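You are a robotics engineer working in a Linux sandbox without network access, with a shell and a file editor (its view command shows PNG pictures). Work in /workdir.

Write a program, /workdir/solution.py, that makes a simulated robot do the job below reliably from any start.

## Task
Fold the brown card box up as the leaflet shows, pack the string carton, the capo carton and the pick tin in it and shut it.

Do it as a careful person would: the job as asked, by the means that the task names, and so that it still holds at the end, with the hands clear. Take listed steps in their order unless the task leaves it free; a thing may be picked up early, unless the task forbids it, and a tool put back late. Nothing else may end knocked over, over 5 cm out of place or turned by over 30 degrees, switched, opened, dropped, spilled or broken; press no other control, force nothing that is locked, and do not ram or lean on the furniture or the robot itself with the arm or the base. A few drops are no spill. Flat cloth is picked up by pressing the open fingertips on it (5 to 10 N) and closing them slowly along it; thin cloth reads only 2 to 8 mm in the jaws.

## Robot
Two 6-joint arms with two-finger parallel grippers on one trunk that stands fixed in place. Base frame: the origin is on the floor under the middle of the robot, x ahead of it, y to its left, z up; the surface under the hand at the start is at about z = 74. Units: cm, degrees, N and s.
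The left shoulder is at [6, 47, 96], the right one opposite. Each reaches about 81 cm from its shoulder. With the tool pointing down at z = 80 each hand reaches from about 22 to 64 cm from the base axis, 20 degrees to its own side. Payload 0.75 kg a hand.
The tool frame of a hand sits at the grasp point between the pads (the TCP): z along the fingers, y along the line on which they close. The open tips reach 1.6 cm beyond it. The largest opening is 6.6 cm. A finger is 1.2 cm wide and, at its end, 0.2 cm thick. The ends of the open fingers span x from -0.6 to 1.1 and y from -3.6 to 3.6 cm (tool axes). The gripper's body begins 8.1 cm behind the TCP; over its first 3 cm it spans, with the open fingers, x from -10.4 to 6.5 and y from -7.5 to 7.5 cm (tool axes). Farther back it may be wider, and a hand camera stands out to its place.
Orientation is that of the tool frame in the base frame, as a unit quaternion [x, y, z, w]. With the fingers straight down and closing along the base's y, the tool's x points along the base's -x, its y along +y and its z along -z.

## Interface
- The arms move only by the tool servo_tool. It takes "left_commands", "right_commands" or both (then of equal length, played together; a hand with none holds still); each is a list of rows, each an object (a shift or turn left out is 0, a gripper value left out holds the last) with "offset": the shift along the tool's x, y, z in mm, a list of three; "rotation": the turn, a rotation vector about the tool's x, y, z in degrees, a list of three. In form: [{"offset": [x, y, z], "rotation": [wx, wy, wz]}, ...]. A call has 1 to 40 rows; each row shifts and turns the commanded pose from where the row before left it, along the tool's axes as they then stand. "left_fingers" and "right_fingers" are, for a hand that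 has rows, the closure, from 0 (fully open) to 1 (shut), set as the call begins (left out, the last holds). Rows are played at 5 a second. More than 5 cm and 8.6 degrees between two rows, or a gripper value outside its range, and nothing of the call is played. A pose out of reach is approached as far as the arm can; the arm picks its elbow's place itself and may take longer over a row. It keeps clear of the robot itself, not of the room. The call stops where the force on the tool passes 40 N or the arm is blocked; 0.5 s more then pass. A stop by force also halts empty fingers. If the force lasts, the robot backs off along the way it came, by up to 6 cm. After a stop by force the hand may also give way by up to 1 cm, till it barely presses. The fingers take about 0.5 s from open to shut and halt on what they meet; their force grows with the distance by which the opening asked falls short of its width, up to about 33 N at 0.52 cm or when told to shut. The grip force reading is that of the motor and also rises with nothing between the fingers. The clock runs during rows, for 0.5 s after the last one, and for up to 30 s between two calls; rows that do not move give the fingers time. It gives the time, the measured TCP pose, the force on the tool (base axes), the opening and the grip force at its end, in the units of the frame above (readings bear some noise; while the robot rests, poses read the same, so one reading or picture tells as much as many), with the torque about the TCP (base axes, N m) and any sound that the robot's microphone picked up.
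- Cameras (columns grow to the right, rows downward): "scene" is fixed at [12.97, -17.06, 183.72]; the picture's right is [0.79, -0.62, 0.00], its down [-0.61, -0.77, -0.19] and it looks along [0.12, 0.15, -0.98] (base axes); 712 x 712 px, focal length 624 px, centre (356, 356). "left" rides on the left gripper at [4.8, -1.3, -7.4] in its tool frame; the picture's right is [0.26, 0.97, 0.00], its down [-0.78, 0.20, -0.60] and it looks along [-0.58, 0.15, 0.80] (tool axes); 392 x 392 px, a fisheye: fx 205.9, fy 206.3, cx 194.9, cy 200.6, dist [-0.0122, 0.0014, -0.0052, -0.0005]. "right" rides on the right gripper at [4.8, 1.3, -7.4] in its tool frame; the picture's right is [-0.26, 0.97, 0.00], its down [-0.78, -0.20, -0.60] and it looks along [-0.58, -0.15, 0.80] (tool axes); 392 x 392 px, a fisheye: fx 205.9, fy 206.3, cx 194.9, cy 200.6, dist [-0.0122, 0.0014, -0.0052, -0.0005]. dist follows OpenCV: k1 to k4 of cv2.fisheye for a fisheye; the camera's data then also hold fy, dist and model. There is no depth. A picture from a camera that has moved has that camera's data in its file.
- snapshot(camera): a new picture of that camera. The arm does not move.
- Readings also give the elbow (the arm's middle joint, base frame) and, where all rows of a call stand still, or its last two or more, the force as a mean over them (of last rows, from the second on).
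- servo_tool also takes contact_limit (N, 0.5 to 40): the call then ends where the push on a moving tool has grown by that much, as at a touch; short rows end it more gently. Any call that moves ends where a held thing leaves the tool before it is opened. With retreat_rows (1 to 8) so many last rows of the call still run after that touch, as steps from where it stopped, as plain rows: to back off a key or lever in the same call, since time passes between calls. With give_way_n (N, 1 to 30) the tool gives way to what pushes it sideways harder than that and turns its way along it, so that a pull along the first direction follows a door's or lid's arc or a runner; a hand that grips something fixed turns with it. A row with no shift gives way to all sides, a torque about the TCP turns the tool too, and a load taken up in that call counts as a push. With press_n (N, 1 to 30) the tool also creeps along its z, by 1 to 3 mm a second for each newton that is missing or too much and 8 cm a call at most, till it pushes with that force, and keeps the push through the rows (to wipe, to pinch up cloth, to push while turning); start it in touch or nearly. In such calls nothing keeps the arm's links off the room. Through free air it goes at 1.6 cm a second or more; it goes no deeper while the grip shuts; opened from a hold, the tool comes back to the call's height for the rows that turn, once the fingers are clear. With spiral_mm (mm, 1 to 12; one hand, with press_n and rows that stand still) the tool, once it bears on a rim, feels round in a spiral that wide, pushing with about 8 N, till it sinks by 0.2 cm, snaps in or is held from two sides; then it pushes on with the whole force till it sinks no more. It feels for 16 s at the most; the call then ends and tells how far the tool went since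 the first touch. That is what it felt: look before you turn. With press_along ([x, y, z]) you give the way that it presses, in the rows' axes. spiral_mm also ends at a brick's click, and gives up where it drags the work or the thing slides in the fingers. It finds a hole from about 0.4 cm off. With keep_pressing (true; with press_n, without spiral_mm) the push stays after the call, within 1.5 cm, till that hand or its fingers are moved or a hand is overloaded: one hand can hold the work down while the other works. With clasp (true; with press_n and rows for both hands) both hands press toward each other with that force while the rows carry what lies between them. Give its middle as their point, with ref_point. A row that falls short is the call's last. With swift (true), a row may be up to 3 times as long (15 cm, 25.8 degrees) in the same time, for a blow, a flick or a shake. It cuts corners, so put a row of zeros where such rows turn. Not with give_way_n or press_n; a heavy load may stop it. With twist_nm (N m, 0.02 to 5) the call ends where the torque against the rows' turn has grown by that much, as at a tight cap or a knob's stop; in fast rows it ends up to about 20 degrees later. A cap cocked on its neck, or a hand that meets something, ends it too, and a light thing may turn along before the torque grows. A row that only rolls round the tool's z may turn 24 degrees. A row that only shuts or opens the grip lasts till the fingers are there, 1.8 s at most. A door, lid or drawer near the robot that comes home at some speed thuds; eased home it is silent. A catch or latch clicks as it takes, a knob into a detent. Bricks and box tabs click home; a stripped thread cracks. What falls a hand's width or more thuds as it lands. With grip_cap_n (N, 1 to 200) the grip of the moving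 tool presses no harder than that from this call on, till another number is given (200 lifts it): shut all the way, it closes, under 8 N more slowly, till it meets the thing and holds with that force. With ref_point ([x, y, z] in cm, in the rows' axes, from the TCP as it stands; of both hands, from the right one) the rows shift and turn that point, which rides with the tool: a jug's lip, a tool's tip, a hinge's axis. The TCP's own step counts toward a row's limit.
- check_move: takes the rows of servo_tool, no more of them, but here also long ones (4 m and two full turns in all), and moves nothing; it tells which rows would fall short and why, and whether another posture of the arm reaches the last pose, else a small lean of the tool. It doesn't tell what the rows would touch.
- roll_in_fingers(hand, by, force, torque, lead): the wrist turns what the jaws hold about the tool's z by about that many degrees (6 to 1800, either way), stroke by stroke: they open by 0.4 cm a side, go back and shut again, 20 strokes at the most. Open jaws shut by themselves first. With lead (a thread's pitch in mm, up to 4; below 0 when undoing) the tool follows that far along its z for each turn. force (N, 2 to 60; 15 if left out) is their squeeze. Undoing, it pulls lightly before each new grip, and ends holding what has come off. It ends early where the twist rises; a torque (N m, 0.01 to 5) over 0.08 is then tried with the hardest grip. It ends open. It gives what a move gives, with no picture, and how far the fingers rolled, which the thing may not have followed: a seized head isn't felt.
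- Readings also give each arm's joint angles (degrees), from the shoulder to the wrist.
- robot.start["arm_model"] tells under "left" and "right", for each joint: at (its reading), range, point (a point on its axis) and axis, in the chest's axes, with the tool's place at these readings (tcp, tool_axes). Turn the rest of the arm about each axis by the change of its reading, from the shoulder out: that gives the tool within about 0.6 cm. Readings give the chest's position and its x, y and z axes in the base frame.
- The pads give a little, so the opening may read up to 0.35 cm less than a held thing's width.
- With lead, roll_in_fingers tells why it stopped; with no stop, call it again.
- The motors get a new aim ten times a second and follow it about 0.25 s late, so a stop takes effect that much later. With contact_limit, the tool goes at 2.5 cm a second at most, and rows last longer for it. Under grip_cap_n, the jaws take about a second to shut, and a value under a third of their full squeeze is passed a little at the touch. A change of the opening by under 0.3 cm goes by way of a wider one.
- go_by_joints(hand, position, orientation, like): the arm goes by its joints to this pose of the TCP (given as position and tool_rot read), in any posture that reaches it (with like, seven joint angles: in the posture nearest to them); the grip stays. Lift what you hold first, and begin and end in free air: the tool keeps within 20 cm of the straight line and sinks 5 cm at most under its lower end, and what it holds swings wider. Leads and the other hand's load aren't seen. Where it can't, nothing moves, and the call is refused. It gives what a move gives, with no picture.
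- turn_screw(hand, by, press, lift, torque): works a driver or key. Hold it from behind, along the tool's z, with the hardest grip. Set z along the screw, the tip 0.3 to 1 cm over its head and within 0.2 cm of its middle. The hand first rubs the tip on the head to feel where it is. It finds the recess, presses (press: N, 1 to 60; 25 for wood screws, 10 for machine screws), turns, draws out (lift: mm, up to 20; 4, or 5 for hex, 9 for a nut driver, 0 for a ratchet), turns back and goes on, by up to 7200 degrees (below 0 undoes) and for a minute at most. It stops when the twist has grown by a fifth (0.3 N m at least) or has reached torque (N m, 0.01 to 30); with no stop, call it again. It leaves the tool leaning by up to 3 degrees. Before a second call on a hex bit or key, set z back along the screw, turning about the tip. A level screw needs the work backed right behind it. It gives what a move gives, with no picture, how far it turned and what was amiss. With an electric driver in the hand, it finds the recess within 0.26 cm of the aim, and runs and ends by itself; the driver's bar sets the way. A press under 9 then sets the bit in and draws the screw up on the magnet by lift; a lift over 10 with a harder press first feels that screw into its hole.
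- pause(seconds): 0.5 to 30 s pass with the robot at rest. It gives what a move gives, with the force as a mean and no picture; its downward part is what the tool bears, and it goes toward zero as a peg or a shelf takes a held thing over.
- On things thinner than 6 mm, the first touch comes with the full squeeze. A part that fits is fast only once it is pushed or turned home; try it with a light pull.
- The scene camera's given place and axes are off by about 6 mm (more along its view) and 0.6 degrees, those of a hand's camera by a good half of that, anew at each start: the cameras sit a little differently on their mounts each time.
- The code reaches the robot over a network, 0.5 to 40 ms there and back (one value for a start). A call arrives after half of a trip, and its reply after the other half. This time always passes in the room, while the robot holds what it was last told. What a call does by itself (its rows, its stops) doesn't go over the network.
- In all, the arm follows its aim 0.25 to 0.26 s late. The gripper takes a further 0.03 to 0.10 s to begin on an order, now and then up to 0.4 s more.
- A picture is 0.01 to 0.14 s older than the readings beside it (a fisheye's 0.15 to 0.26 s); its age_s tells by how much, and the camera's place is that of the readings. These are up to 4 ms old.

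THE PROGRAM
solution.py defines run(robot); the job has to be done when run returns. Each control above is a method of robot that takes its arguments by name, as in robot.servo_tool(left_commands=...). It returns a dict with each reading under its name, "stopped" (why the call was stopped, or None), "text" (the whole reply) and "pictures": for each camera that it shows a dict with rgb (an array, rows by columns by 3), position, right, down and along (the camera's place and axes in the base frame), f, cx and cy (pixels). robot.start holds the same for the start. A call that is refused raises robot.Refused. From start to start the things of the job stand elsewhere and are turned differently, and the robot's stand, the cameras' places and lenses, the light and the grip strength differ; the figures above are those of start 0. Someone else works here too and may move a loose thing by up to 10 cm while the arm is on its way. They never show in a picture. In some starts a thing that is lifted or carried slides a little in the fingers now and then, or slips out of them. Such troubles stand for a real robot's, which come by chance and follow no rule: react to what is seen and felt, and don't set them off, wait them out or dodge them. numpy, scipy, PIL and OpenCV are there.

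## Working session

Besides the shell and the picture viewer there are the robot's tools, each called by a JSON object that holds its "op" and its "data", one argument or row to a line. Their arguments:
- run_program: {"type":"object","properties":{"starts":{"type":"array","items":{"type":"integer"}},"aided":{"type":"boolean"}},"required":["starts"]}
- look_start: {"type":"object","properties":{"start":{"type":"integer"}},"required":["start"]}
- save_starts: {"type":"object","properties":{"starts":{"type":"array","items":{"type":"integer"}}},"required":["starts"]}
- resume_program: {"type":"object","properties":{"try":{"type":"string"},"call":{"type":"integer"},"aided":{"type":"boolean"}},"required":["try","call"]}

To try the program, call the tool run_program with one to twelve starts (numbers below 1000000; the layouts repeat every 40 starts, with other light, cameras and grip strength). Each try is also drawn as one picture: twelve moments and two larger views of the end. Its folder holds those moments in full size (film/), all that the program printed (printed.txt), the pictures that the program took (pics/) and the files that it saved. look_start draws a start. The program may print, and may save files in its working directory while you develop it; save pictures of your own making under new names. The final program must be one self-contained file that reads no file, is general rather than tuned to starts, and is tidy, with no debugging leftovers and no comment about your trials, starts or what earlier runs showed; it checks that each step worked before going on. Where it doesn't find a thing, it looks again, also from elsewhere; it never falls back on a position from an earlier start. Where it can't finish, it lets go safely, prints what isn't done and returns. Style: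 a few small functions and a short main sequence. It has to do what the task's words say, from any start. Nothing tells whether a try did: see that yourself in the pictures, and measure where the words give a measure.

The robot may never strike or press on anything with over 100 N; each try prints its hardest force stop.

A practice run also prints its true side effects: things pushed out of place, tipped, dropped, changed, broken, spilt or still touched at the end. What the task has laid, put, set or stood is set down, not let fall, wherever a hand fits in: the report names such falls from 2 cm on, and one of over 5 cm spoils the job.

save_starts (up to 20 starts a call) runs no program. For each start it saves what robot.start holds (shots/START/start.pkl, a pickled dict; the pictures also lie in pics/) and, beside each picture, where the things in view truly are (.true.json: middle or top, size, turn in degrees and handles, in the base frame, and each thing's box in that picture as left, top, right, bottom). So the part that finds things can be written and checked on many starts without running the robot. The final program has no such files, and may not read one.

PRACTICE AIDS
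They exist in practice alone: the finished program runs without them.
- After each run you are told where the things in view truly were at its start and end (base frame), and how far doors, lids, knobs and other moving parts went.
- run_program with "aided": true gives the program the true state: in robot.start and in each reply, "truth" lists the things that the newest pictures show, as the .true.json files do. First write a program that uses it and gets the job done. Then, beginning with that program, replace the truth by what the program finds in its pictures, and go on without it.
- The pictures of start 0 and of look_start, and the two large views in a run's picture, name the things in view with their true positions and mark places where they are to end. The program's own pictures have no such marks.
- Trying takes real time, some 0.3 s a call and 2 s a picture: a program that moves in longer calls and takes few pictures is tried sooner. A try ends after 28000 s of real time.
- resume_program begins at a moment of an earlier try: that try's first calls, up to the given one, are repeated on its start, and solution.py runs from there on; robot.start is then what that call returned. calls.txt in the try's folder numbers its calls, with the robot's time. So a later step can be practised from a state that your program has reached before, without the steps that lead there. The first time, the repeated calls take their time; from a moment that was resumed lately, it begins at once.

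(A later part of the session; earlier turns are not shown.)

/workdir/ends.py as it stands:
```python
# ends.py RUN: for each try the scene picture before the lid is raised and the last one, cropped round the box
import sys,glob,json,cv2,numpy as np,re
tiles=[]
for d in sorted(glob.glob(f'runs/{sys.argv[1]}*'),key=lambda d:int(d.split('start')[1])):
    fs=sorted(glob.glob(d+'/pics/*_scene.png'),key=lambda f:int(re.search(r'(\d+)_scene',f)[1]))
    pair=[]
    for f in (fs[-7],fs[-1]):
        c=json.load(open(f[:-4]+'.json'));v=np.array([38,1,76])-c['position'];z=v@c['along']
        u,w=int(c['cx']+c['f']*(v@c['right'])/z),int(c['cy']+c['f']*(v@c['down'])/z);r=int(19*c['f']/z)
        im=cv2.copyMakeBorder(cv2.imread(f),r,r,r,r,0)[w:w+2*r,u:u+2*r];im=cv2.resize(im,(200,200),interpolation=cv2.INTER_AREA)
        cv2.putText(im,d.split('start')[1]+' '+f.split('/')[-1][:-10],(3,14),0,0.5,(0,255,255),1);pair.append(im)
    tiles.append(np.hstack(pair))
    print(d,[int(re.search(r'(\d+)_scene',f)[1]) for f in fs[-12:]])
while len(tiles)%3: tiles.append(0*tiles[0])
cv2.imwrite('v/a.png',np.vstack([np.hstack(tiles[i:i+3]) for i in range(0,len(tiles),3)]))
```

View /workdir/v/a.png

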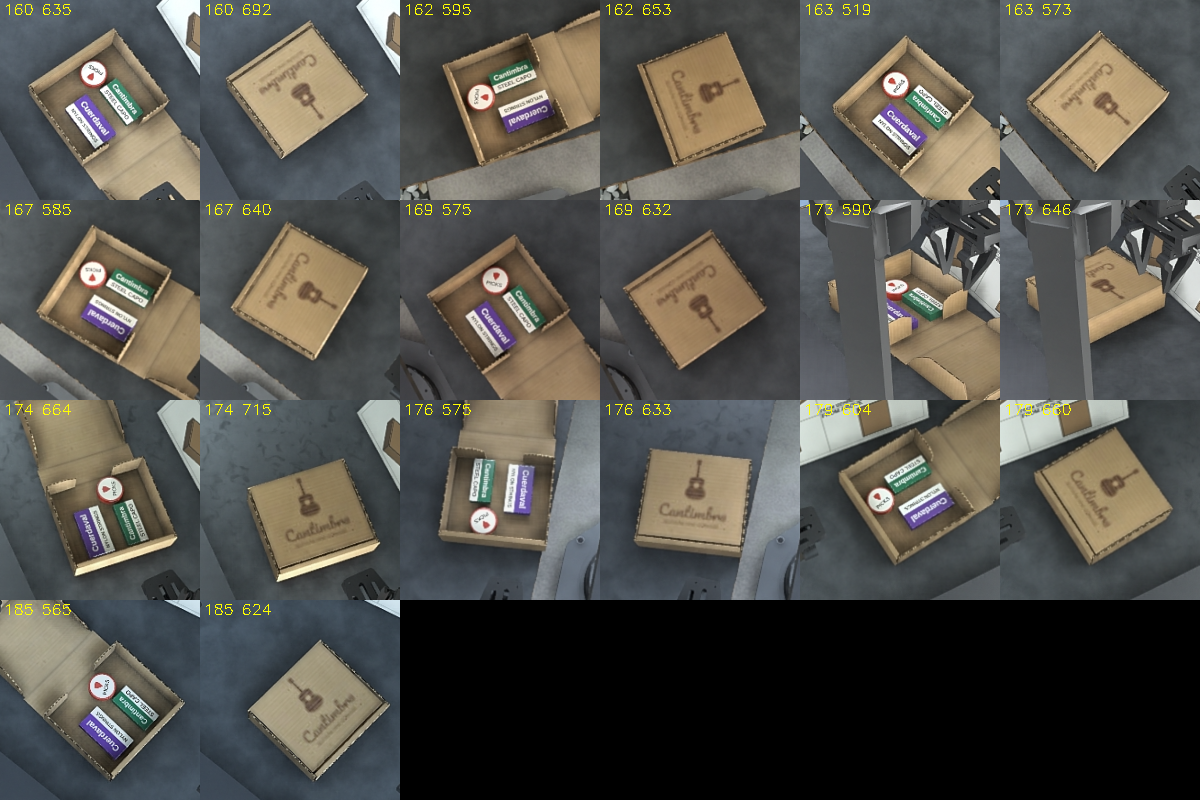

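{"op": "run_program", "data": {
  "starts": [161,164,165,166,168,170,171,172,175,177]
}}

```text
start 161: the program ran to its end; ended at 1255 s after 664 calls; force stops 0; side effects: none; picture: runs/094_start161/film.png
truly, at the start (base frame, cm): brown card box middle [41.7, 3.3, 74.1], turned 157.0 degrees; string carton middle [35.3, -41.7, 74.8], turned 155.0 degrees; brown card box inside top [41.7, 3.2, 74.3], turned 157.0 degrees; capo carton middle [63.2, -30.3, 74.8], turned -77.0 degrees; pick tin middle [44.2, 36.2, 74.8], turned -19.0 degrees; brown card box right side middle [30.4, 8.1, 74.1], turned to 0.0 degrees (shut 90.0, open 0.0); brown card box right back ear middle [26.0, -2.3, 74.1], turned to 0.0 degrees (shut 90.0, open 0.0); brown card box right front ear middle [34.8, 18.5, 74.1], turned to -0.0 degrees (shut 90.0, open 0.0); brown card box back wall middle [37.4, -7.1, 74.1], turned to -0.0 degrees (shut 90.0, open 0.0); brown card box front wall middle [46.1, 13.8, 74.1], turned to -0.0 degrees (shut 90.0, open 0.0); brown card box wall top middle [47.3, 16.5, 74.1], turned to -0.0 degrees (shut 90.0, open 0.0); brown card box lid middle [33.2, -17.1, 74.1], turned to 0.0 degrees (shut 90.0, open 0.0); brown card box left lid wing middle [43.4, -21.7, 74.1], turned to 0.0 degrees (shut 90.0, open 0.0); brown card box lid flap middle [29.2, -26.6, 74.1], turned to 0.0 degrees (shut 90.0, open 0.0); brown card box inner wall middle [48.4, 19.2, 74.1], turned to -0.0 degrees (shut 90.0, open 0.0); brown card box left side middle [53.1, -1.4, 74.1], turned to 0.0 degrees (shut 90.0, open 0.0)
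truly, at the end (base frame, cm): brown card box middle [37.9, 1.7, 74.1], turned -171.0 degrees; brown card box inside top [37.9, 1.5, 74.3], turned -171.0 degrees; brown card box wall top middle [36.6, 9.9, 79.5], turned to 79.1 degrees (shut 90.0, open 0.0); brown card box front wall middle [36.6, 10.3, 76.8], turned to 89.6 degrees (shut 90.0, open 0.0); brown card box right back ear middle [32.5, -7.6, 76.8], turned to 89.5 degrees (shut 90.0, open 0.0); brown card box inner wall middle [36.7, 9.6, 77.0], turned to 100.0 degrees (shut 90.0, open 0.0); brown card box lid flap middle [36.8, 9.1, 76.9], turned to 86.2 degrees (shut 90.0, open 0.0); brown card box back wall middle [39.2, -7.0, 76.8], turned to 87.7 degrees (shut 90.0, open 0.0); brown card box lid middle [38.0, 1.0, 79.3], turned to 93.6 degrees (shut 90.0, open 0.0); brown card box right lid wing middle [28.9, -0.1, 77.2], turned to 90.5 degrees (shut 90.0, open 0.0); brown card box right side middle [28.4, 0.2, 76.8], turned to 89.7 degrees (shut 90.0, open 0.0); brown card box left side middle [47.5, 3.1, 76.8], turned to 89.7 degrees (shut 90.0, open 0.0)
truly, parts that move: brown card box right side turns from 90 (shut) to 0 (open) degrees: 0 at the start, 0 to 150.6 on the way, 89.7 at the end; brown card box right back ear turns from 90 (shut) to 0 (open) degrees: 0 at the start, -43.4 to 155 on the way, 89.5 at the end; brown card box right front ear turns from 90 (shut) to 0 (open) degrees: -0 at the start, -43.4 to 151.7 on the way, 89.6 at the end; brown card box back wall turns from 90 (shut) to 0 (open) degrees: -0 at the start, -1.7 to 90.5 on the way, 87.7 at the end; brown card box front wall turns from 90 (shut) to 0 (open) degrees: -0 at the start, -1.1 to 90.9 on the way, 89.6 at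 the end; brown card box wall top turns from 90 (shut) to 0 (open) degrees: -0 at the start, -0.9 to 81.5 on the way, 79.1 at the end; brown card box lid turns from 90 (shut) to 0 (open) degrees: 0 at the start, -0.7 to 94.1 on the way, 93.6 at the end; brown card box left lid wing turns from 90 (shut) to 0 (open) degrees: 0 at the start, 0 to 164.6 on the way, 95.5 at the end

start 164: the program ran to its end; ended at 1241 s after 616 calls; force stops 0; side effects: none; picture: runs/094_start164/film.png
truly, at the start (base frame, cm): brown card box middle [41.9, 7.6, 74.1], turned 169.0 degrees; string carton middle [50.8, -34.4, 74.8], turned -110.0 degrees; brown card box inside top [41.9, 7.4, 74.3], turned 169.0 degrees; capo carton middle [67.0, -21.2, 74.8], turned -67.0 degrees; pick tin middle [33.1, 35.5, 74.8], turned 122.0 degrees; brown card box lid middle [37.8, -14.2, 74.1], turned to 0.0 degrees (shut 90.0, open 0.0); brown card box right lid wing middle [26.6, -12.4, 74.1], turned to 0.0 degrees (shut 90.0, open 0.0); brown card box back wall middle [39.8, -3.5, 74.1], turned to -0.0 degrees (shut 90.0, open 0.0); brown card box right back ear middle [27.7, -1.2, 74.1], turned to 0.0 degrees (shut 90.0, open 0.0); brown card box lid flap middle [35.8, -24.3, 74.1], turned to 0.0 degrees (shut 90.0, open 0.0); brown card box left lid wing middle [48.8, -16.6, 74.1], turned to 0.0 degrees (shut 90.0, open 0.0); brown card box left back ear middle [51.9, -5.8, 74.1], turned to 0.0 degrees (shut 90.0, open 0.0); brown card box right side middle [29.8, 9.9, 74.1], turned to 0.0 degrees (shut 90.0, open 0.0); brown card box right front ear middle [32.0, 21.0, 74.1], turned to -0.0 degrees (shut 90.0, open 0.0); brown card box left side middle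 [54.0, 5.3, 74.1], turned to 0.0 degrees (shut 90.0, open 0.0); brown card box front wall middle [44.1, 18.7, 74.1], turned to -0.0 degrees (shut 90.0, open 0.0)
truly, at the end (base frame, cm): brown card box middle [38.1, 2.3, 74.1], turned -175.0 degrees; brown card box inside top [38.1, 2.1, 74.3], turned -175.0 degrees; brown card box wall top middle [37.3, 10.6, 79.5], turned to 79.2 degrees (shut 90.0, open 0.0); brown card box front wall middle [37.3, 10.9, 76.8], turned to 89.6 degrees (shut 90.0, open 0.0); brown card box inner wall middle [37.4, 10.2, 77.0], turned to 99.9 degrees (shut 90.0, open 0.0); brown card box lid flap middle [37.4, 9.8, 77.1], turned to 87.0 degrees (shut 90.0, open 0.0); brown card box right back ear middle [32.2, -6.7, 76.8], turned to 89.5 degrees (shut 90.0, open 0.0); brown card box back wall middle [38.9, -6.4, 76.8], turned to 87.6 degrees (shut 90.0, open 0.0); brown card box lid middle [38.2, 1.6, 79.4], turned to 92.7 degrees (shut 90.0, open 0.0); brown card box right lid wing middle [29.0, 1.1, 77.3], turned to 90.9 degrees (shut 90.0, open 0.0); brown card box right side middle [28.5, 1.4, 76.8], turned to 89.5 degrees (shut 90.0, open 0.0); brown card box left side middle [47.7, 3.2, 76.8], turned to 89.5 degrees (shut 90.0, open 0.0); leaflet middle [68.7, 9.6, 87.3], turned -95.0 degrees
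truly, parts that move: brown card box lid turns from 90 (shut) to 0 (open) degrees: 0 at the start, -0.9 to 92.7 on the way, 92.7 at the end; brown card box right lid wing turns from 90 (shut) to 0 (open) degrees: 0 at the start, 0 to 160.1 on the way, 90.9 at the end; brown card box back wall turns from 90 (shut) to 0 (open) degrees: -0 at the start, -1.8 to 90.5 on the way, 87.6 at the end; brown card box right back ear turns from 90 (shut) to 0 (open) degrees: 0 at the start, -60.3 to 155.3 on the way, 89.5 at the end; brown card box lid flap turns from 90 (shut) to 0 (open) degrees: 0 at the start, 0 to 123.2 on the way, 87 at the end; brown card box left lid wing turns from 90 (shut) to 0 (open) degrees: 0 at the start, 0 to 161.4 on the way, 94.2 at the end; brown card box left back ear turns from 90 (shut) to 0 (open) degrees: 0 at the start, -32.4 to 151.7 on the way, 89.5 at the end; brown card box right side turns from 90 (shut) to 0 (open) degrees: 0 at the start, 0 to 155.1 on the way, 89.5 at the end

start 165: the program ran to its end; ended at 1237 s after 615 calls; force stops 1, the hardest at 40 N; side effects: none; picture: runs/094_start165/film.png
truly, at the start (base frame, cm): brown card box middle [33.6, 4.2, 74.1], turned 158.0 degrees; string carton middle [34.1, -38.1, 74.8], turned -65.0 degrees; brown card box inside top [33.5, 4.1, 74.3], turned 158.0 degrees; capo carton middle [47.9, -42.6, 74.8], turned -146.0 degrees; pick tin middle [24.9, 46.1, 74.8], turned 103.0 degrees; brown card box front wall middle [37.8, 14.7, 74.1], turned to -0.0 degrees (shut 90.0, open 0.0); brown card box left lid wing middle [35.6, -20.8, 74.1], turned to 0.0 degrees (shut 90.0, open 0.0); brown card box wall top middle [38.9, 17.5, 74.1], turned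 to -0.0 degrees (shut 90.0, open 0.0); brown card box left back ear middle [40.8, -10.8, 74.1], turned to 0.0 degrees (shut 90.0, open 0.0); brown card box right front ear middle [26.4, 19.3, 74.1], turned to -0.0 degrees (shut 90.0, open 0.0); brown card box inner wall middle [40.0, 20.2, 74.1], turned to -0.0 degrees (shut 90.0, open 0.0); brown card box right side middle [22.2, 8.8, 74.1], turned to 0.0 degrees (shut 90.0, open 0.0); brown card box lid middle [25.3, -16.3, 74.1], turned to -0.0 degrees (shut 90.0, open 0.0); brown card box back wall middle [29.3, -6.3, 74.1], turned to -0.0 degrees (shut 90.0, open 0.0); brown card box left front ear middle [49.2, 10.0, 74.1], turned to -0.0 degrees (shut 90.0, open 0.0); brown card box left side middle [45.0, -0.4, 74.1], turned to 0.0 degrees (shut 90.0, open 0.0)
truly, at the end (base frame, cm): brown card box middle [38.2, 2.0, 74.1], turned -174.0 degrees; brown card box inside top [38.2, 1.8, 74.3], turned -174.0 degrees; brown card box wall top middle [37.4, 10.3, 79.5], turned to 79.3 degrees (shut 90.0, open 0.0); brown card box front wall middle [37.3, 10.7, 76.8], turned to 89.6 degrees (shut 90.0, open 0.0); brown card box inner wall middle [37.4, 9.9, 77.0], turned to 99.8 degrees (shut 90.0, open 0.0); brown card box lid flap middle [37.4, 9.5, 76.9], turned to 86.3 degrees (shut 90.0, open 0.0); brown card box right back ear middle [32.3, -6.9, 76.8], turned to 89.8 degrees (shut 90.0, open 0.0); brown card box back wall middle [39.0, -6.7, 76.8], turned to 87.7 degrees (shut 90.0, open 0.0); brown card box lid middle [38.2, 1.3, 79.3], turned to 93.5 degrees (shut 90.0, open 0.0); brown card box right lid wing middle [29.1, 0.7, 77.2], turned to 90.2 degrees (shut 90.0, open 0.0); brown card box right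 side middle [28.5, 1.1, 76.8], turned to 89.7 degrees (shut 90.0, open 0.0); brown card box left side middle [47.8, 3.0, 76.8], turned to 89.7 degrees (shut 90.0, open 0.0)
truly, parts that move: brown card box front wall turns from 90 (shut) to 0 (open) degrees: -0 at the start, -0.3 to 90.8 on the way, 89.6 at the end; brown card box left lid wing turns from 90 (shut) to 0 (open) degrees: 0 at the start, 0 to 164.9 on the way, 89.8 at the end; brown card box wall top turns from 90 (shut) to 0 (open) degrees: -0 at the start, -0.9 to 81.8 on the way, 79.3 at the end; brown card box left back ear turns from 90 (shut) to 0 (open) degrees: 0 at the start, -50.8 to 153.8 on the way, 89.8 at the end; brown card box right front ear turns from 90 (shut) to 0 (open) degrees: -0 at the start, -55.8 to 152 on the way, 89.6 at the end; brown card box inner wall turns from 90 (shut) to 0 (open) degrees: -0 at the start, -0.1 to 126.6 on the way, 99.8 at the end; brown card box right side turns from 90 (shut) to 0 (open) degrees: 0 at the start, 0 to 153.8 on the way, 89.7 at the end; brown card box lid turns from 90 (shut) to 0 (open) degrees: -0 at the start, -0.7 to 94.5 on the way, 93.5 at the end

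start 166: the program ran to its end; ended at 1252 s after 648 calls; force stops 0; side effects: none; picture: runs/094_start166/film.png
truly, at the start (base frame, cm): brown card box middle [31.7, -3.2, 74.1], turned 163.0 degrees; string carton middle [36.9, -52.9, 74.8], turned -68.0 degrees; brown card box inside top [31.6, -3.4, 74.3], turned 163.0 degrees; capo carton middle [46.2, -34.5, 74.8], turned -98.0 degrees; pick tin middle [25.7, 21.6, 74.8], turned 95.0 degrees; brown card box front wall middle [34.9, 7.7, 74.1], turned to -0.0 degrees (shut 90.0, open 0.0); brown card box wall top middle [35.7, 10.5, 74.1], turned to -0.0 degrees (shut 90.0, open 0.0); brown card box inner wall middle [36.6, 13.3, 74.1], turned to -0.0 degrees (shut 90.0, open 0.0); brown card box left front ear middle [46.7, 4.1, 74.1], turned to -0.0 degrees (shut 90.0, open 0.0); brown card box right front ear middle [23.1, 11.1, 74.1], turned to -0.0 degrees (shut 90.0, open 0.0); brown card box left side middle [43.5, -6.7, 74.1], turned to 0.0 degrees (shut 90.0, open 0.0); brown card box right side middle [19.9, 0.3, 74.1], turned to 0.0 degrees (shut 90.0, open 0.0); brown card box left lid wing middle [36.0, -27.9, 74.1], turned to 0.0 degrees (shut 90.0, open 0.0); brown card box back wall middle [28.4, -14.1, 74.1], turned to -0.0 degrees (shut 90.0, open 0.0); brown card box left back ear middle [40.2, -17.5, 74.1], turned to 0.0 degrees (shut 90.0, open 0.0); leaflet middle [63.5, -5.7, 87.3], turned -97.0 degrees
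truly, at the end (base frame, cm): brown card box inside top [38.4, 1.8, 74.3], turned -176.0 degrees; brown card box wall top middle [37.8, 10.3, 79.5], turned to 79.5 degrees (shut 90.0, open 0.0); brown card box front wall middle [37.8, 10.7, 76.8], turned to 89.6 degrees (shut 90.0, open 0.0); brown card box inner wall middle [37.9, 9.9, 77.0], turned to 99.6 degrees (shut 90.0, open 0.0); brown card box lid flap middle [37.9, 9.5, 77.0], turned to 86.7 degrees (shut 90.0, open 0.0); brown card box right back ear middle [32.2, -6.8, 76.8], turned to 89.6 degrees (shut 90.0, open 0.0); brown card box back wall middle [39.0, -6.8, 76.8], turned to 87.7 degrees (shut 90.0, open 0.0); brown card box lid middle [38.4, 1.3, 79.3], turned to 93.1 degrees (shut 90.0, open 0.0); brown card box right lid wing middle [29.2, 1.0, 77.3], turned to 90.2 degrees (shut 90.0, open 0.0); brown card box right side middle [28.7, 1.4, 76.8], turned to 89.7 degrees (shut 90.0, open 0.0); brown card box left side middle [48.0, 2.6, 76.8], turned to 89.6 degrees (shut 90.0, open 0.0); leaflet middle [63.6, -5.6, 87.3], turned -97.0 degrees
truly, parts that move: brown card box front wall turns from 90 (shut) to 0 (open) degrees: -0 at the start, -1.6 to 90.7 on the way, 89.6 at the end; brown card box wall top turns from 90 (shut) to 0 (open) degrees: -0 at the start, -0.9 to 82.2 on the way, 79.5 at the end; brown card box inner wall turns from 90 (shut) to 0 (open) degrees: -0 at the start, -0 to 126 on the way, 99.6 at the end; brown card box left front ear turns from 90 (shut) to 0 (open) degrees: -0 at the start, -26.6 to 150.9 on the way, 89.6 at the end; brown card box right front ear turns from 90 (shut) to 0 (open) degrees: -0 at the start, -64.2 to 152 on the way, 89.6 at the end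; brown card box left side turns from 90 (shut) to 0 (open) degrees: 0 at the start, 0 to 146 on the way, 89.6 at the end; brown card box right side turns from 90 (shut) to 0 (open) degrees: 0 at the start, 0 to 156.7 on the way, 89.7 at the end; brown card box left lid wing turns from 90 (shut) to 0 (open) degrees: 0 at the start, 0 to 158.4 on the way, 92.7 at the end

start 168: the program ran to its end; ended at 1182 s after 584 calls; force stops 0; side effects: none; picture: runs/094_start168/film.png
truly, at the start (base frame, cm): brown card box middle [29.5, 12.8, 74.1], turned -164.0 degrees; string carton middle [48.1, -27.6, 74.8], turned -93.0 degrees; brown card box inside top [29.6, 12.6, 74.3], turned -164.0 degrees; capo carton middle [59.0, -16.0, 74.8], turned 81.0 degrees; pick tin middle [30.6, 43.7, 74.8], turned 113.0 degrees; brown card box left front ear middle [38.2, 27.0, 74.1], turned to -0.0 degrees (shut 90.0, open 0.0); brown card box right lid wing middle [25.0, -11.9, 74.1], turned to 0.0 degrees (shut 90.0, open 0.0); brown card box front wall middle [26.3, 23.7, 74.1], turned to -0.0 degrees (shut 90.0, open 0.0); brown card box wall top middle [25.5, 26.5, 74.1], turned to -0.0 degrees (shut 90.0, open 0.0); brown card box lid middle [35.7, -8.5, 74.1], turned to 0.0 degrees (shut 90.0, open 0.0); brown card box right back ear middle [20.9, -1.5, 74.1], turned to 0.0 degrees (shut 90.0, open 0.0); brown card box left side middle [41.3, 16.2, 74.1], turned to 0.0 degrees (shut 90.0, open 0.0); brown card box inner wall middle [24.7, 29.3, 74.1], turned to -0.0 degrees (shut 90.0, open 0.0); brown card box back wall middle [32.7, 1.9, 74.1], turned to -0.0 degrees (shut 90.0, open 0.0); brown card box lid flap middle [38.6, -18.4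, 74.1], turned to 0.0 degrees (shut 90.0, open 0.0); brown card box left lid wing middle [46.6, -5.6, 74.1], turned to 0.0 degrees (shut 90.0, open 0.0)
truly, at the end (base frame, cm): brown card box middle [38.7, 1.6, 74.1], turned -174.0 degrees; brown card box inside top [38.7, 1.5, 74.3], turned -174.0 degrees; brown card box wall top middle [37.9, 9.9, 79.5], turned to 78.9 degrees (shut 90.0, open 0.0); brown card box front wall middle [37.9, 10.3, 76.8], turned to 89.6 degrees (shut 90.0, open 0.0); brown card box inner wall middle [37.9, 9.6, 77.0], turned to 100.1 degrees (shut 90.0, open 0.0); brown card box lid flap middle [38.0, 9.1, 76.7], turned to 85.6 degrees (shut 90.0, open 0.0); brown card box right back ear middle [32.8, -7.3, 76.8], turned to 89.8 degrees (shut 90.0, open 0.0); brown card box back wall middle [39.6, -7.1, 76.8], turned to 87.8 degrees (shut 90.0, open 0.0); brown card box lid middle [38.8, 0.9, 79.2], turned to 94.2 degrees (shut 90.0, open 0.0); brown card box right side middle [29.1, 0.7, 76.8], turned to 89.7 degrees (shut 90.0, open 0.0); brown card box right lid wing middle [29.6, 0.3, 77.1], turned to 89.4 degrees (shut 90.0, open 0.0); brown card box left side middle [48.3, 2.6, 76.8], turned to 89.7 degrees (shut 90.0, open 0.0); leaflet middle [64.8, 14.5, 87.3], turned -96.0 degrees
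truly, parts that move: brown card box left front ear turns from 90 (shut) to 0 (open) degrees: -0 at the start, -27.9 to 151.1 on the way, 89.6 at the end; brown card box right lid wing turns from 90 (shut) to 0 (open) degrees: 0 at the start, 0 to 162.3 on the way, 89.4 at the end; brown card box front wall turns from 90 (shut) to 0 (open) degrees: -0 at the start, -1.1 to 90.8 on the way, 89.6 at the end; brown card box wall top turns from 90 (shut) to 0 (open) degrees: -0 at the start, -0.3 to 81.1 on the way, 78.9 at the end; brown card box lid turns from 90 (shut) to 0 (open) degrees: 0 at the start, -0.8 to 94.6 on the way, 94.2 at the end; brown card box right back ear turns from 90 (shut) to 0 (open) degrees: 0 at the start, -56 to 155.3 on the way, 89.8 at the end; brown card box left side turns from 90 (shut) to 0 (open) degrees: 0 at the start, 0 to 146.6 on the way, 89.7 at the end; brown card box inner wall turns from 90 (shut) to 0 (open) degrees: -0 at the start, -0.3 to 125.9 on the way, 100.1 at the end

start 170: the program ran to its end; ended at 1272 s after 637 calls; force stops 1, the hardest at 40 N; side effects: none; picture: runs/094_start170/film.png
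truly, at the start (base frame, cm): brown card box middle [34.1, 17.4, 74.1], turned 179.0 degrees; string carton middle [37.7, -40.8, 74.8], turned -39.0 degrees; brown card box inside top [34.1, 17.3, 74.3], turned 179.0 degrees; capo carton middle [44.6, -22.3, 74.8], turned 28.0 degrees; pick tin middle [24.9, 45.1, 74.8], turned 32.0 degrees; brown card box lid middle [33.7, -4.7, 74.1], turned to 0.0 degrees (shut 90.0, open 0.0); brown card box lid flap middle [33.5, -15.0, 74.1], turned to 0.0 degrees (shut 90.0, open 0.0); brown card box left lid wing middle [45.0, -5.2, 74.1], turned to 0.0 degrees (shut 90.0, open 0.0); brown card box back wall middle [33.9, 6.1, 74.1], turned to -0.0 degrees (shut 90.0, open 0.0); brown card box right lid wing middle [22.5, -4.8, 74.1], turned to 0.0 degrees (shut 90.0, open 0.0); brown card box left back ear middle [46.2, 6.0, 74.1], turned to 0.0 degrees (shut 90.0, open 0.0); brown card box right side middle [21.8, 17.7, 74.1], turned to 0.0 degrees (shut 90.0, open 0.0); brown card box right back ear middle [21.6, 6.4, 74.1], turned to 0.0 degrees (shut 90.0, open 0.0); brown card box front wall middle [34.3, 28.8, 74.1], turned to -0.0 degrees (shut 90.0, open 0.0); brown card box left side middle [46.4, 17.2, 74.1], turned to 0.0 degrees (shut 90.0, open 0.0); brown card box right front ear middle [22.0, 28.9, 74.1], turned to -0.0 degrees (shut 90.0, open 0.0)
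truly, at the end (base frame, cm): brown card box middle [38.4, 1.9, 74.1], turned -175.0 degrees; brown card box inside top [38.4, 1.8, 74.3], turned -175.0 degrees; brown card box wall top middle [37.6, 10.2, 79.5], turned to 79.2 degrees (shut 90.0, open 0.0); brown card box front wall middle [37.6, 10.6, 76.8], turned to 89.6 degrees (shut 90.0, open 0.0); brown card box inner wall middle [37.7, 9.9, 77.0], turned to 99.8 degrees (shut 90.0, open 0.0); brown card box lid flap middle [37.7, 9.4, 77.2], turned to 87.2 degrees (shut 90.0, open 0.0); brown card box right back ear middle [32.5, -7.0, 76.8], turned to 89.7 degrees (shut 90.0, open 0.0); brown card box back wall middle [39.2, -6.8, 76.8], turned to 87.6 degrees (shut 90.0, open 0.0); brown card box lid middle [38.5, 1.2, 79.4], turned to 92.6 degrees (shut 90.0, open 0.0); brown card box right lid wing middle [29.3, 0.7, 77.3], turned to 90.4 degrees (shut 90.0, open 0.0); brown card box right side middle [28.8, 1.0, 76.8], turned to 89.6 degrees (shut 90.0, open 0.0); brown card box left side middle [48.0, 2.8, 76.8], turned to 89.6 degrees (shut 90.0, open 0.0)
truly, parts that move: brown card box lid turns from 90 (shut) to 0 (open) degrees: 0 at the start, -1.1 to 93 on the way, 92.6 at the end; brown card box lid flap turns from 90 (shut) to 0 (open) degrees: 0 at the start, 0 to 125.2 on the way, 87.2 at the end; brown card box left lid wing turns from 90 (shut) to 0 (open) degrees: 0 at the start, 0 to 161.9 on the way, 92.9 at the end; brown card box back wall turns from 90 (shut) to 0 (open) degrees: -0 at the start, -1.7 to 90.6 on the way, 87.6 at the end; brown card box right lid wing turns from 90 (shut) to 0 (open) degrees: 0 at the start, 0 to 162.6 on the way, 90.4 at the end; brown card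 box left back ear turns from 90 (shut) to 0 (open) degrees: 0 at the start, -28.7 to 152.9 on the way, 89.5 at the end; brown card box right side turns from 90 (shut) to 0 (open) degrees: 0 at the start, 0 to 149.3 on the way, 89.6 at the end; brown card box right back ear turns from 90 (shut) to 0 (open) degrees: 0 at the start, -38.4 to 155.2 on the way, 89.7 at the end

start 171: the program ran to its end; ended at 1448 s after 736 calls; force stops 0; side effects: none; picture: runs/094_start171/film.png
truly, at the start (base frame, cm): brown card box middle [42.5, 4.8, 74.1], turned 179.0 degrees; string carton middle [41.0, -37.5, 74.8], turned -4.0 degrees; brown card box inside top [42.5, 4.6, 74.3], turned 179.0 degrees; capo carton middle [52.6, -52.4, 74.8], turned -153.0 degrees; pick tin middle [36.6, 37.0, 74.8], turned 78.0 degrees; brown card box lid flap middle [41.9, -27.7, 74.1], turned to 0.0 degrees (shut 90.0, open 0.0); brown card box right side middle [30.2, 5.0, 74.1], turned to 0.0 degrees (shut 90.0, open 0.0); brown card box right front ear middle [30.4, 16.3, 74.1], turned to -0.0 degrees (shut 90.0, open 0.0); brown card box lid middle [42.1, -17.3, 74.1], turned to 0.0 degrees (shut 90.0, open 0.0); brown card box left lid wing middle [53.3, -17.9, 74.1], turned to 0.0 degrees (shut 90.0, open 0.0); brown card box right lid wing middle [30.8, -17.5, 74.1], turned to 0.0 degrees (shut 90.0, open 0.0); brown card box front wall middle [42.7, 16.1, 74.1], turned to -0.0 degrees (shut 90.0, open 0.0); brown card box right back ear middle [30.0, -6.2, 74.1], turned to 0.0 degrees (shut 90.0, open 0.0); brown card box wall top middle [42.8, 19.1, 74.1], turned to -0.0 degrees (shut 90.0, open 0.0); brown card box inner wall middle [42.8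, 22.0, 74.1], turned to -0.0 degrees (shut 90.0, open 0.0); brown card box back wall middle [42.3, -6.5, 74.1], turned to -0.0 degrees (shut 90.0, open 0.0)
truly, at the end (base frame, cm): brown card box middle [37.2, 1.4, 74.1], turned -175.0 degrees; brown card box inside top [37.2, 1.2, 74.3], turned -175.0 degrees; brown card box wall top middle [36.4, 9.7, 79.5], turned to 78.3 degrees (shut 90.0, open 0.0); brown card box front wall middle [36.4, 10.0, 76.8], turned to 89.6 degrees (shut 90.0, open 0.0); brown card box inner wall middle [36.5, 9.3, 77.0], turned to 100.8 degrees (shut 90.0, open 0.0); brown card box lid flap middle [36.5, 8.9, 77.0], turned to 86.8 degrees (shut 90.0, open 0.0); brown card box right back ear middle [31.2, -7.5, 76.8], turned to 90.1 degrees (shut 90.0, open 0.0); brown card box back wall middle [38.0, -7.4, 76.8], turned to 87.7 degrees (shut 90.0, open 0.0); brown card box lid middle [37.2, 0.7, 79.3], turned to 93.0 degrees (shut 90.0, open 0.0); brown card box right lid wing middle [28.1, 0.2, 77.3], turned to 90.7 degrees (shut 90.0, open 0.0); brown card box right side middle [27.5, 0.5, 76.8], turned to 89.5 degrees (shut 90.0, open 0.0); brown card box left side middle [46.8, 2.2, 76.8], turned to 89.5 degrees (shut 90.0, open 0.0)
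truly, parts that move: brown card box lid flap turns from 90 (shut) to 0 (open) degrees: 0 at the start, 0 to 122.4 on the way, 86.8 at the end; brown card box right side turns from 90 (shut) to 0 (open) degrees: 0 at the start, 0 to 151.7 on the way, 89.5 at the end; brown card box right front ear turns from 90 (shut) to 0 (open) degrees: -0 at the start, -48 to 152.5 on the way, 89.6 at the end; brown card box lid turns from 90 (shut) to 0 (open) degrees: 0 at the start, -0.8 to 93 on the way, 93 at the end; brown card box left lid wing turns from 90 (shut) to 0 (open) degrees: 0 at the start, 0 to 164.3 on the way, 95.9 at the end; brown card box right lid wing turns from 90 (shut) to 0 (open) degrees: 0 at the start, 0 to 162.1 on the way, 90.7 at the end; brown card box front wall turns from 90 (shut) to 0 (open) degrees: -0 at the start, -0.3 to 90.6 on the way, 89.6 at the end; brown card box right back ear turns from 90 (shut) to 0 (open) degrees: 0 at the start, -48 to 155.7 on the way, 90.1 at the end

start 172: the program ran to its end; ended at 1168 s after 610 calls; force stops 1, the hardest at 43 N; side effects: none; picture: runs/094_start172/film.png
truly, at the start (base frame, cm): brown card box middle [31.1, 0.7, 74.1], turned -145.0 degrees; string carton middle [29.4, -37.2, 74.8], turned -26.0 degrees; brown card box inside top [31.2, 0.6, 74.3], turned -145.0 degrees; capo carton middle [44.6, -49.7, 74.8], turned 178.0 degrees; pick tin middle [32.0, 29.3, 74.8], turned -16.0 degrees; brown card box left side middle [41.3, 7.7, 74.1], turned to 0.0 degrees (shut 90.0, open 0.0); brown card box back wall middle [37.6, -8.6, 74.1], turned to -0.0 degrees (shut 90.0, open 0.0); brown card box front wall middle [24.7, 10.0, 74.1], turned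 to -0.0 degrees (shut 90.0, open 0.0); brown card box left back ear middle [47.6, -1.6, 74.1], turned to 0.0 degrees (shut 90.0, open 0.0); brown card box left front ear middle [34.9, 16.9, 74.1], turned to -0.0 degrees (shut 90.0, open 0.0); brown card box lid flap middle [49.6, -26.0, 74.1], turned to 0.0 degrees (shut 90.0, open 0.0); brown card box wall top middle [23.0, 12.5, 74.1], turned to -0.0 degrees (shut 90.0, open 0.0); brown card box right lid wing middle [34.6, -24.2, 74.1], turned to 0.0 degrees (shut 90.0, open 0.0); brown card box right side middle [21.0, -6.3, 74.1], turned to 0.0 degrees (shut 90.0, open 0.0); brown card box inner wall middle [21.3, 14.9, 74.1], turned to -0.0 degrees (shut 90.0, open 0.0); brown card box right back ear middle [27.4, -15.6, 74.1], turned to 0.0 degrees (shut 90.0, open 0.0)
truly, at the end (base frame, cm): brown card box middle [37.9, 1.7, 74.1], turned -174.0 degrees; brown card box inside top [37.9, 1.5, 74.3], turned -174.0 degrees; brown card box wall top middle [37.0, 10.0, 79.5], turned to 79.2 degrees (shut 90.0, open 0.0); brown card box front wall middle [37.0, 10.3, 76.8], turned to 89.6 degrees (shut 90.0, open 0.0); brown card box inner wall middle [37.1, 9.6, 77.0], turned to 99.9 degrees (shut 90.0, open 0.0); brown card box lid flap middle [37.1, 9.2, 76.8], turned to 85.9 degrees (shut 90.0, open 0.0); brown card box right back ear middle [32.1, -7.3, 76.8], turned to 89.9 degrees (shut 90.0, open 0.0); brown card box back wall middle [38.8, -7.0, 76.8], turned to 87.7 degrees (shut 90.0, open 0.0); brown card box lid middle [38.0, 1.0, 79.2], turned to 93.9 degrees (shut 90.0, open 0.0); brown card box right side middle [28.3, 0.7, 76.8], turned to 89.7 degrees (shut 90.0, open 0.0); brown card box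 right lid wing middle [28.8, 0.3, 77.1], turned to 90.0 degrees (shut 90.0, open 0.0); brown card box left side middle [47.5, 2.7, 76.8], turned to 89.7 degrees (shut 90.0, open 0.0); leaflet middle [70.7, -13.7, 87.3], turned -97.0 degrees
truly, parts that move: brown card box left side turns from 90 (shut) to 0 (open) degrees: 0 at the start, 0 to 148.3 on the way, 89.7 at the end; brown card box back wall turns from 90 (shut) to 0 (open) degrees: -0 at the start, -2 to 90.5 on the way, 87.7 at the end; brown card box front wall turns from 90 (shut) to 0 (open) degrees: -0 at the start, -0.3 to 90.7 on the way, 89.6 at the end; brown card box left back ear turns from 90 (shut) to 0 (open) degrees: 0 at the start, -33.4 to 153.4 on the way, 89.5 at the end; brown card box left front ear turns from 90 (shut) to 0 (open) degrees: -0 at the start, -33.4 to 153.1 on the way, 89.6 at the end; brown card box lid flap turns from 90 (shut) to 0 (open) degrees: 0 at the start, 0 to 125 on the way, 85.9 at the end; brown card box wall top turns from 90 (shut) to 0 (open) degrees: -0 at the start, -0.4 to 81.8 on the way, 79.2 at the end; brown card box right lid wing turns from 90 (shut) to 0 (open) degrees: 0 at the start, 0 to 162.8 on the way, 90 at the end

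start 175: the program ran to its end; ended at 1244 s after 626 calls; force stops 0; side effects: none; picture: runs/094_start175/film.png
truly, at the start (base frame, cm): brown card box middle [30.8, 11.9, 74.1], turned 175.0 degrees; string carton middle [30.9, -48.1, 74.8], turned 170.0 degrees; brown card box inside top [30.8, 11.7, 74.3], turned 175.0 degrees; capo carton middle [41.5, -27.8, 74.8], turned 50.0 degrees; pick tin middle [33.8, 45.8, 74.8], turned 54.0 degrees; brown card box left side middle [43.1, 10.8, 74.1], turned to 0.0 degrees (shut 90.0, open 0.0); brown card box front wall middle [31.7, 23.1, 74.1], turned to -0.0 degrees (shut 90.0, open 0.0); brown card box back wall middle [29.8, 0.6, 74.1], turned to -0.0 degrees (shut 90.0, open 0.0); brown card box wall top middle [32.0, 26.1, 74.1], turned to -0.0 degrees (shut 90.0, open 0.0); brown card box right side middle [18.5, 12.9, 74.1], turned to 0.0 degrees (shut 90.0, open 0.0); brown card box left front ear middle [44.0, 22.0, 74.1], turned to -0.0 degrees (shut 90.0, open 0.0); brown card box left back ear middle [42.1, -0.4, 74.1], turned to 0.0 degrees (shut 90.0, open 0.0); brown card box inner wall middle [32.2, 29.1, 74.1], turned to -0.0 degrees (shut 90.0, open 0.0); brown card box right front ear middle [19.5, 24.1, 74.1], turned to -0.0 degrees (shut 90.0, open 0.0); brown card box right back ear middle [17.6, 1.7, 74.1], turned to 0.0 degrees (shut 90.0, open 0.0); brown card box lid middle [28.9, -10.2, 74.1], turned to 0.0 degrees (shut 90.0, open 0.0)
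truly, at the end (base frame, cm): brown card box middle [38.1, 1.4, 74.1], turned -174.0 degrees; brown card box inside top [38.2, 1.2, 74.3], turned -174.0 degrees; brown card box wall top middle [37.2, 9.7, 79.5], turned to 78.4 degrees (shut 90.0, open 0.0); brown card box right back ear middle [32.3, -7.6, 76.8], turned to 90.0 degrees (shut 90.0, open 0.0); brown card box front wall middle [37.2, 10.0, 76.8], turned to 89.6 degrees (shut 90.0, open 0.0); brown card box inner wall middle [37.3, 9.3, 77.0], turned to 100.7 degrees (shut 90.0, open 0.0); brown card box lid flap middle [37.3, 8.9, 77.0], turned to 86.7 degrees (shut 90.0, open 0.0); brown card box back wall middle [39.1, -7.3, 76.8], turned to 87.7 degrees (shut 90.0, open 0.0); brown card box lid middle [38.2, 0.7, 79.3], turned to 93.1 degrees (shut 90.0, open 0.0); brown card box right lid wing middle [29.0, 0.0, 77.3], turned to 90.1 degrees (shut 90.0, open 0.0); brown card box right side middle [28.5, 0.4, 76.8], turned to 89.6 degrees (shut 90.0, open 0.0); brown card box left side middle [47.7, 2.5, 76.8], turned to 89.6 degrees (shut 90.0, open 0.0); leaflet middle [64.1, -3.6, 87.3], turned -86.0 degrees
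truly, parts that move: brown card box left side turns from 90 (shut) to 0 (open) degrees: 0 at the start, 0 to 158.7 on the way, 89.6 at the end; brown card box front wall turns from 90 (shut) to 0 (open) degrees: -0 at the start, -1.4 to 90.6 on the way, 89.6 at the end; brown card box back wall turns from 90 (shut) to 0 (open) degrees: -0 at the start, -2.1 to 90.5 on the way, 87.7 at the end; brown card box wall top turns from 90 (shut) to 0 (open) degrees: -0 at the start, -0.3 to 80.4 on the way, 78.4 at the end; brown card box right side turns from 90 (shut) to 0 (open) degrees: 0 at the start, 0 to 148.2 on the way, 89.6 at the end; brown card box left front ear turns from 90 (shut) to 0 (open) degrees: -0 at the start, -70.7 to 149.4 on the way, 89.6 at the end; brown card box left back ear turns from 90 (shut) to 0 (open) degrees: 0 at the start, -70.6 to 153.5 on the way, 89.5 at the end; brown card box inner wall turns from 90 (shut) to 0 (open) degrees: -0 at the start, -0 to 125 on the way, 100.7 at the end

start 177: the program ran to its end; ended at 1237 s after 626 calls; force stops 1, the hardest at 40 N; side effects: none; picture: runs/094_start177/film.png
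truly, at the start (base frame, cm): brown card box middle [32.7, -3.0, 74.1], turned 166.0 degrees; string carton middle [30.4, -46.6, 74.8], turned -138.0 degrees; brown card box inside top [32.7, -3.2, 74.3], turned 166.0 degrees; capo carton middle [49.8, -31.0, 74.8], turned -31.0 degrees; pick tin middle [29.3, 28.6, 74.8], turned -76.0 degrees; brown card box left lid wing middle [38.3, -27.5, 74.1], turned to 0.0 degrees (shut 90.0, open 0.0); brown card box front wall middle [35.5, 8.0, 74.1], turned to -0.0 degrees (shut 90.0, open 0.0); brown card box wall top middle [36.2, 10.9, 74.1], turned to -0.0 degrees (shut 90.0, open 0.0); brown card box left back ear middle [42.0, -16.9, 74.1], turned to 0.0 degrees (shut 90.0, open 0.0); brown card box inner wall middle [36.9, 13.7, 74.1], turned to -0.0 degrees (shut 90.0, open 0.0); brown card box left side middle [44.7, -6.0, 74.1], turned to 0.0 degrees (shut 90.0, open 0.0); brown card box left front ear middle [47.4, 4.9, 74.1], turned to -0.0 degrees (shut 90.0, open 0.0); brown card box right side middle [20.8, -0.1, 74.1], turned to 0.0 degrees (shut 90.0, open 0.0); brown card box right front ear middle [23.5, 10.9, 74.1], turned to -0.0 degrees (shut 90.0, open 0.0); brown card box lid middle [27.4, -24.5, 74.1], turned to 0.0 degrees (shut 90.0, open 0.0); brown card box back wall middle [30.0, -14.0, 74.1], turned to -0.0 degrees (shut 90.0, open 0.0)
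truly, at the end (base frame, cm): brown card box middle [36.7, 2.2, 74.1], turned -174.0 degrees; brown card box inside top [36.7, 2.0, 74.3], turned -174.0 degrees; brown card box wall top middle [35.8, 10.5, 79.5], turned to 78.8 degrees (shut 90.0, open 0.0); brown card box front wall middle [35.8, 10.8, 76.8], turned to 89.6 degrees (shut 90.0, open 0.0); brown card box inner wall middle [35.8, 10.1, 77.0], turned to 100.3 degrees (shut 90.0, open 0.0); brown card box lid flap middle [35.9, 9.7, 77.0], turned to 86.6 degrees (shut 90.0, open 0.0); brown card box right back ear middle [30.9, -6.8, 76.8], turned to 89.6 degrees (shut 90.0, open 0.0); brown card box back wall middle [37.6, -6.5, 76.8], turned to 87.7 degrees (shut 90.0, open 0.0); brown card box lid middle [36.8, 1.5, 79.3], turned to 93.2 degrees (shut 90.0, open 0.0); brown card box right lid wing middle [27.6, 0.8, 77.3], turned to 90.8 degrees (shut 90.0, open 0.0); brown card box right side middle [27.1, 1.1, 76.8], turned to 89.5 degrees (shut 90.0, open 0.0); brown card box left side middle [46.3, 3.2, 76.8], turned to 89.5 degrees (shut 90.0, open 0.0); leaflet middle [64.4, 4.6, 87.3], turned -91.0 degrees
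truly, parts that move: brown card box left lid wing turns from 90 (shut) to 0 (open) degrees: 0 at the start, 0 to 163.3 on the way, 95.6 at the end; brown card box front wall turns from 90 (shut) to 0 (open) degrees: -0 at the start, -0.9 to 91.5 on the way, 89.6 at the end; brown card box wall top turns from 90 (shut) to 0 (open) degrees: -0 at the start, -0.3 to 80.9 on the way, 78.8 at the end; brown card box left back ear turns from 90 (shut) to 0 (open) degrees: 0 at the start, -27.7 to 151.3 on the way, 89.5 at the end; brown card box inner wall turns from 90 (shut) to 0 (open) degrees: -0 at the start, -0 to 126 on the way, 100.3 at the end; brown card box left side turns from 90 (shut) to 0 (open) degrees: 0 at the start, 0 to 146.4 on the way, 89.5 at the end; brown card box left front ear turns from 90 (shut) to 0 (open) degrees: -0 at the start, -27.8 to 150.9 on the way, 89.6 at the end; brown card box right side turns from 90 (shut) to 0 (open) degrees: 0 at the start, 0 to 155.3 on the way, 89.5 at the end
```

```bash
cd /workdir; cat runs/094_*/printed.txt; python3 ends.py 094 >/dev/null; for r in runs/093_* runs/094_*; do echo -n "${r#runs/}: "; awk '$4=="go_by_joints" && $1>45{printf "%s(%ds) ", $1, $2}' $r/calls.txt; echo; done
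```

```text
093_start160: 71(123s) 73(128s) 344(683s) 346(687s) 
093_start162: 505(1036s) 507(1040s) 
093_start163: 375(766s) 
093_start167: 330(645s) 331(646s) 
093_start169: 144(269s) 145(270s) 
093_start173: 
093_start174: 353(711s) 354(712s) 549(1106s) 551(1110s) 
093_start176: 73(134s) 75(136s) 
093_start179: 210(421s) 211(422s) 237(462s) 239(465s) 
093_start185: 475(949s) 477(954s) 
094_start161: 76(133s) 78(135s) 493(944s) 
094_start164: 64(117s) 66(123s) 325(665s) 327(669s) 
094_start165: 160(306s) 162(308s) 340(699s) 341(700s) 
094_start166: 72(122s) 74(128s) 508(1005s) 510(1009s) 
094_start168: 131(252s) 132(253s) 315(645s) 316(646s) 
094_start170: 86(155s) 88(158s) 328(661s) 330(665s) 
094_start171: 151(275s) 153(277s) 464(914s) 466(919s) 
094_start172: 320(640s) 321(641s) 343(668s) 345(673s) 448(873s) 
094_start175: 494(1014s) 
094_start177: 322(646s) 324(650s) 363(720s) 364(720s) 
```

View /workdir/v/a.png

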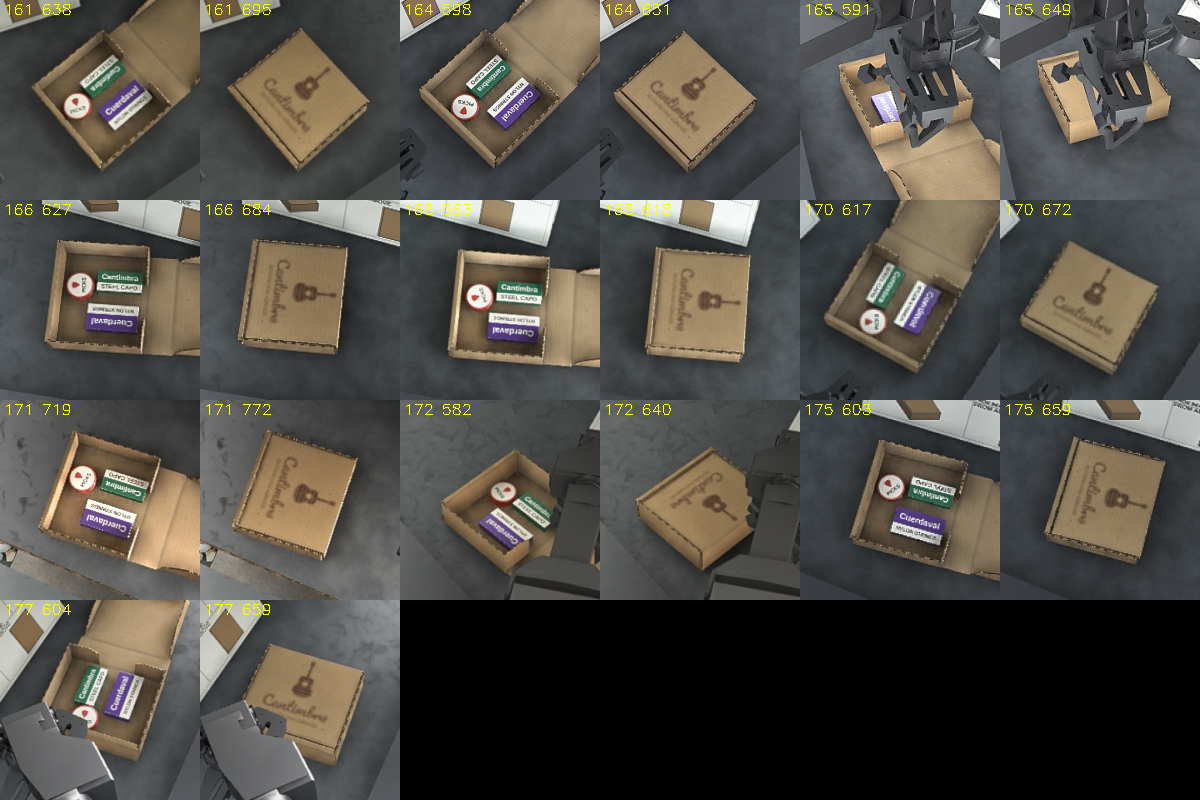

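```bash
cd /workdir; grep -B5 "SNAG 487" runs/090_start13/log.txt | cut -c1-190;  grep -B5 "SNAG 71" runs/090_start21/log.txt | cut -c1-190; grep -B5 "SNAG 60" runs/091_start14/log.txt | cut -c1-190; grep -B3 -A2 "SNAG 528" runs/092_start21/log.txt | cut -c1-190; sed -n 55,78p runs/094_start161/calls.txt | tr '\n' ';'; ls runs/094_start161/pics/*.png | sed 's/.*\///' | sort -n | sed -n 20,36p | tr '\n' ' '
```

```text
483 locate capo carton right True [ 60.   -40.86  74.88] 42 err [-0.5   0.04] 0
484 pick:983 R[-19.4  46.6  3.02][-15.62 41.22  3.02] e[-0.14 0.14 0.16] F[-2 1 3] w6.58/0   capo[ 66.2 -39.6  74.8]y-137
485 settle:328 R[-19.37 46.43  2.86][-15.54 41.08  2.86] e[-0.08 -0.  0.] F[-1 0 2] w6.58/0   capo[ 69.5 -38.8  74.8]y-137
486 pick:985 R[-19.36 46.31  0.42][-15.53 40.96  0.43] e[-0.08 -0.12 0.07] F[-1 0 2] w6.58/0  
487 pick:987 R[-17.19 43.64  0.06] e[0.17 -0.12 -0.3] F[-7 0 4] w0.00/2  
  SNAG 487 Snag("the capo carton isn't in the hand") ['pack:1069', '__enter__:141', 'carrying:1012']
67 settle:328 R[-22.21 32.36  2.7][-20.72 25.96  2.7] e[0.04 0.08 -0.16] F[6 9 1] w6.57/0   capo[53.3 -9.6 74.8]y-2
68 settle:328 R[-22.23 32.4  2.72][-20.75 26.   2.7] e[0.01 0.11 -0.15] F[4 5 0] w6.57/0  
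69 settle:328 R[-22.29 32.3  2.82][-20.81 25.9  2.81] e[-0.04 0.02 -0.05] F[0 3 -3] w6.57/0  
70 pick:985 R[-22.33 32.15  0.63][-20.83 25.76  0.66] e[-0.07 -0.11 0.28] F[-1 -2 2] w6.57/0  
71 pick:987 R[-21.49 29.05  0.42] e[0.02 -0.02 0.06] F[0 1 2] w0.03/7  
  SNAG 71 Snag("the capo carton isn't in the hand") ['make_room:1053', 'set_aside:1040', '__enter__:141']
56 locate string carton right True [ 46.03 -41.7   74.88] 175 err [0.33 0.3 ] 0
57 pick:1000 R[-16.86 -30.3  2.82][-17.62 -36.84  2.84] e[-0.17 -0.03 -0.03] F[-1 1 2] w6.59/0   stri[ 53.4 -40.3  74.8]y-7
58 settle:328 R[-16.71 -30.2  2.85][-17.43 -36.75  2.82] e[0.  0.05 -0.02] F[-7 2 -4] w6.59/0  
59 pick:1002 R[-16.71 -30.17  0.32][-17.45 -36.72  0.28] e[-0.01 0.08 -0.06] F[-2 1 3] w6.59/0  
60 pick:1004 R[-16.9 -33.52  0.13] e[0.16 0.01 -0.23] F[-1 0 2] w0.03/9  
  SNAG 60 Snag("the string carton isn't in the hand") ['make_room:1070', 'set_aside:1057', '__enter__:141']
527 settle:328 R[-1.83 2.91 6.85][-5.77 2.9  6.88] e[-0.09 -0.09 0.23] F[-13 -13 -2] w3.94/18   capo[41.8 -1.4 80.2]y-84t1
  ! 528 stopped in row 9 (right hand): the held thing left the tool; the commanded pose is now the measured one
528 put:1016 R[-3.62 2.52 1.87] e[0. 0. 0.] F[6 8 0] w0.02/2   box(38.4,1.4,186,0) stri[35.2 -1.8 75.1]y-85 capo[43.2 -1.  75.1]y-85
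  SNAG 528 Slip('stopped in row 9 (right hand): the held thing left the tool; the commanded pose is now the measured one') ['pack:1090', 'put:1016', 'move:290']
529 release:297 L[5.85 -26.88 24.11] e[0.01 -0.  0.] F[-1 0 1] w0.01/18  
530 release:298 L[5.85 -26.89 24.1] e[0.01 -0.01 -0.01] F[-1 1 1] w0.01/18  
55 102.0 s snapshot;56 105.2 s servo_tool;57 105.2 s snapshot;58 105.3 s snapshot;59 105.3 s snapshot;60 108.1 s servo_tool;61 108.1 s snapshot;62 108.2 s snapshot;63 113.6 s servo_tool;64 113.7 s snapshot;65 115.0 s servo_tool;66 116.1 s servo_tool;67 119.7 s servo_tool;68 120.6 s servo_tool;69 121.9 s servo_tool;70 123.0 s servo_tool;71 124.2 s servo_tool;72 125.3 s servo_tool;73 126.2 s servo_tool;74 127.5 s servo_tool;75 132.7 s servo_tool;76 133.4 s go_by_joints;77 134.6 s servo_tool;78 135.3 s go_by_joints;044_right.png 046_scene.png 066_scene.png 067_left.png 068_right.png 070_scene.png 071_left.png 072_right.png 074_scene.png 075_left.png 077_left.png 095_scene.png 096_left.png 097_right.png 099_scene.png 100_left.png 101_right.png 
```

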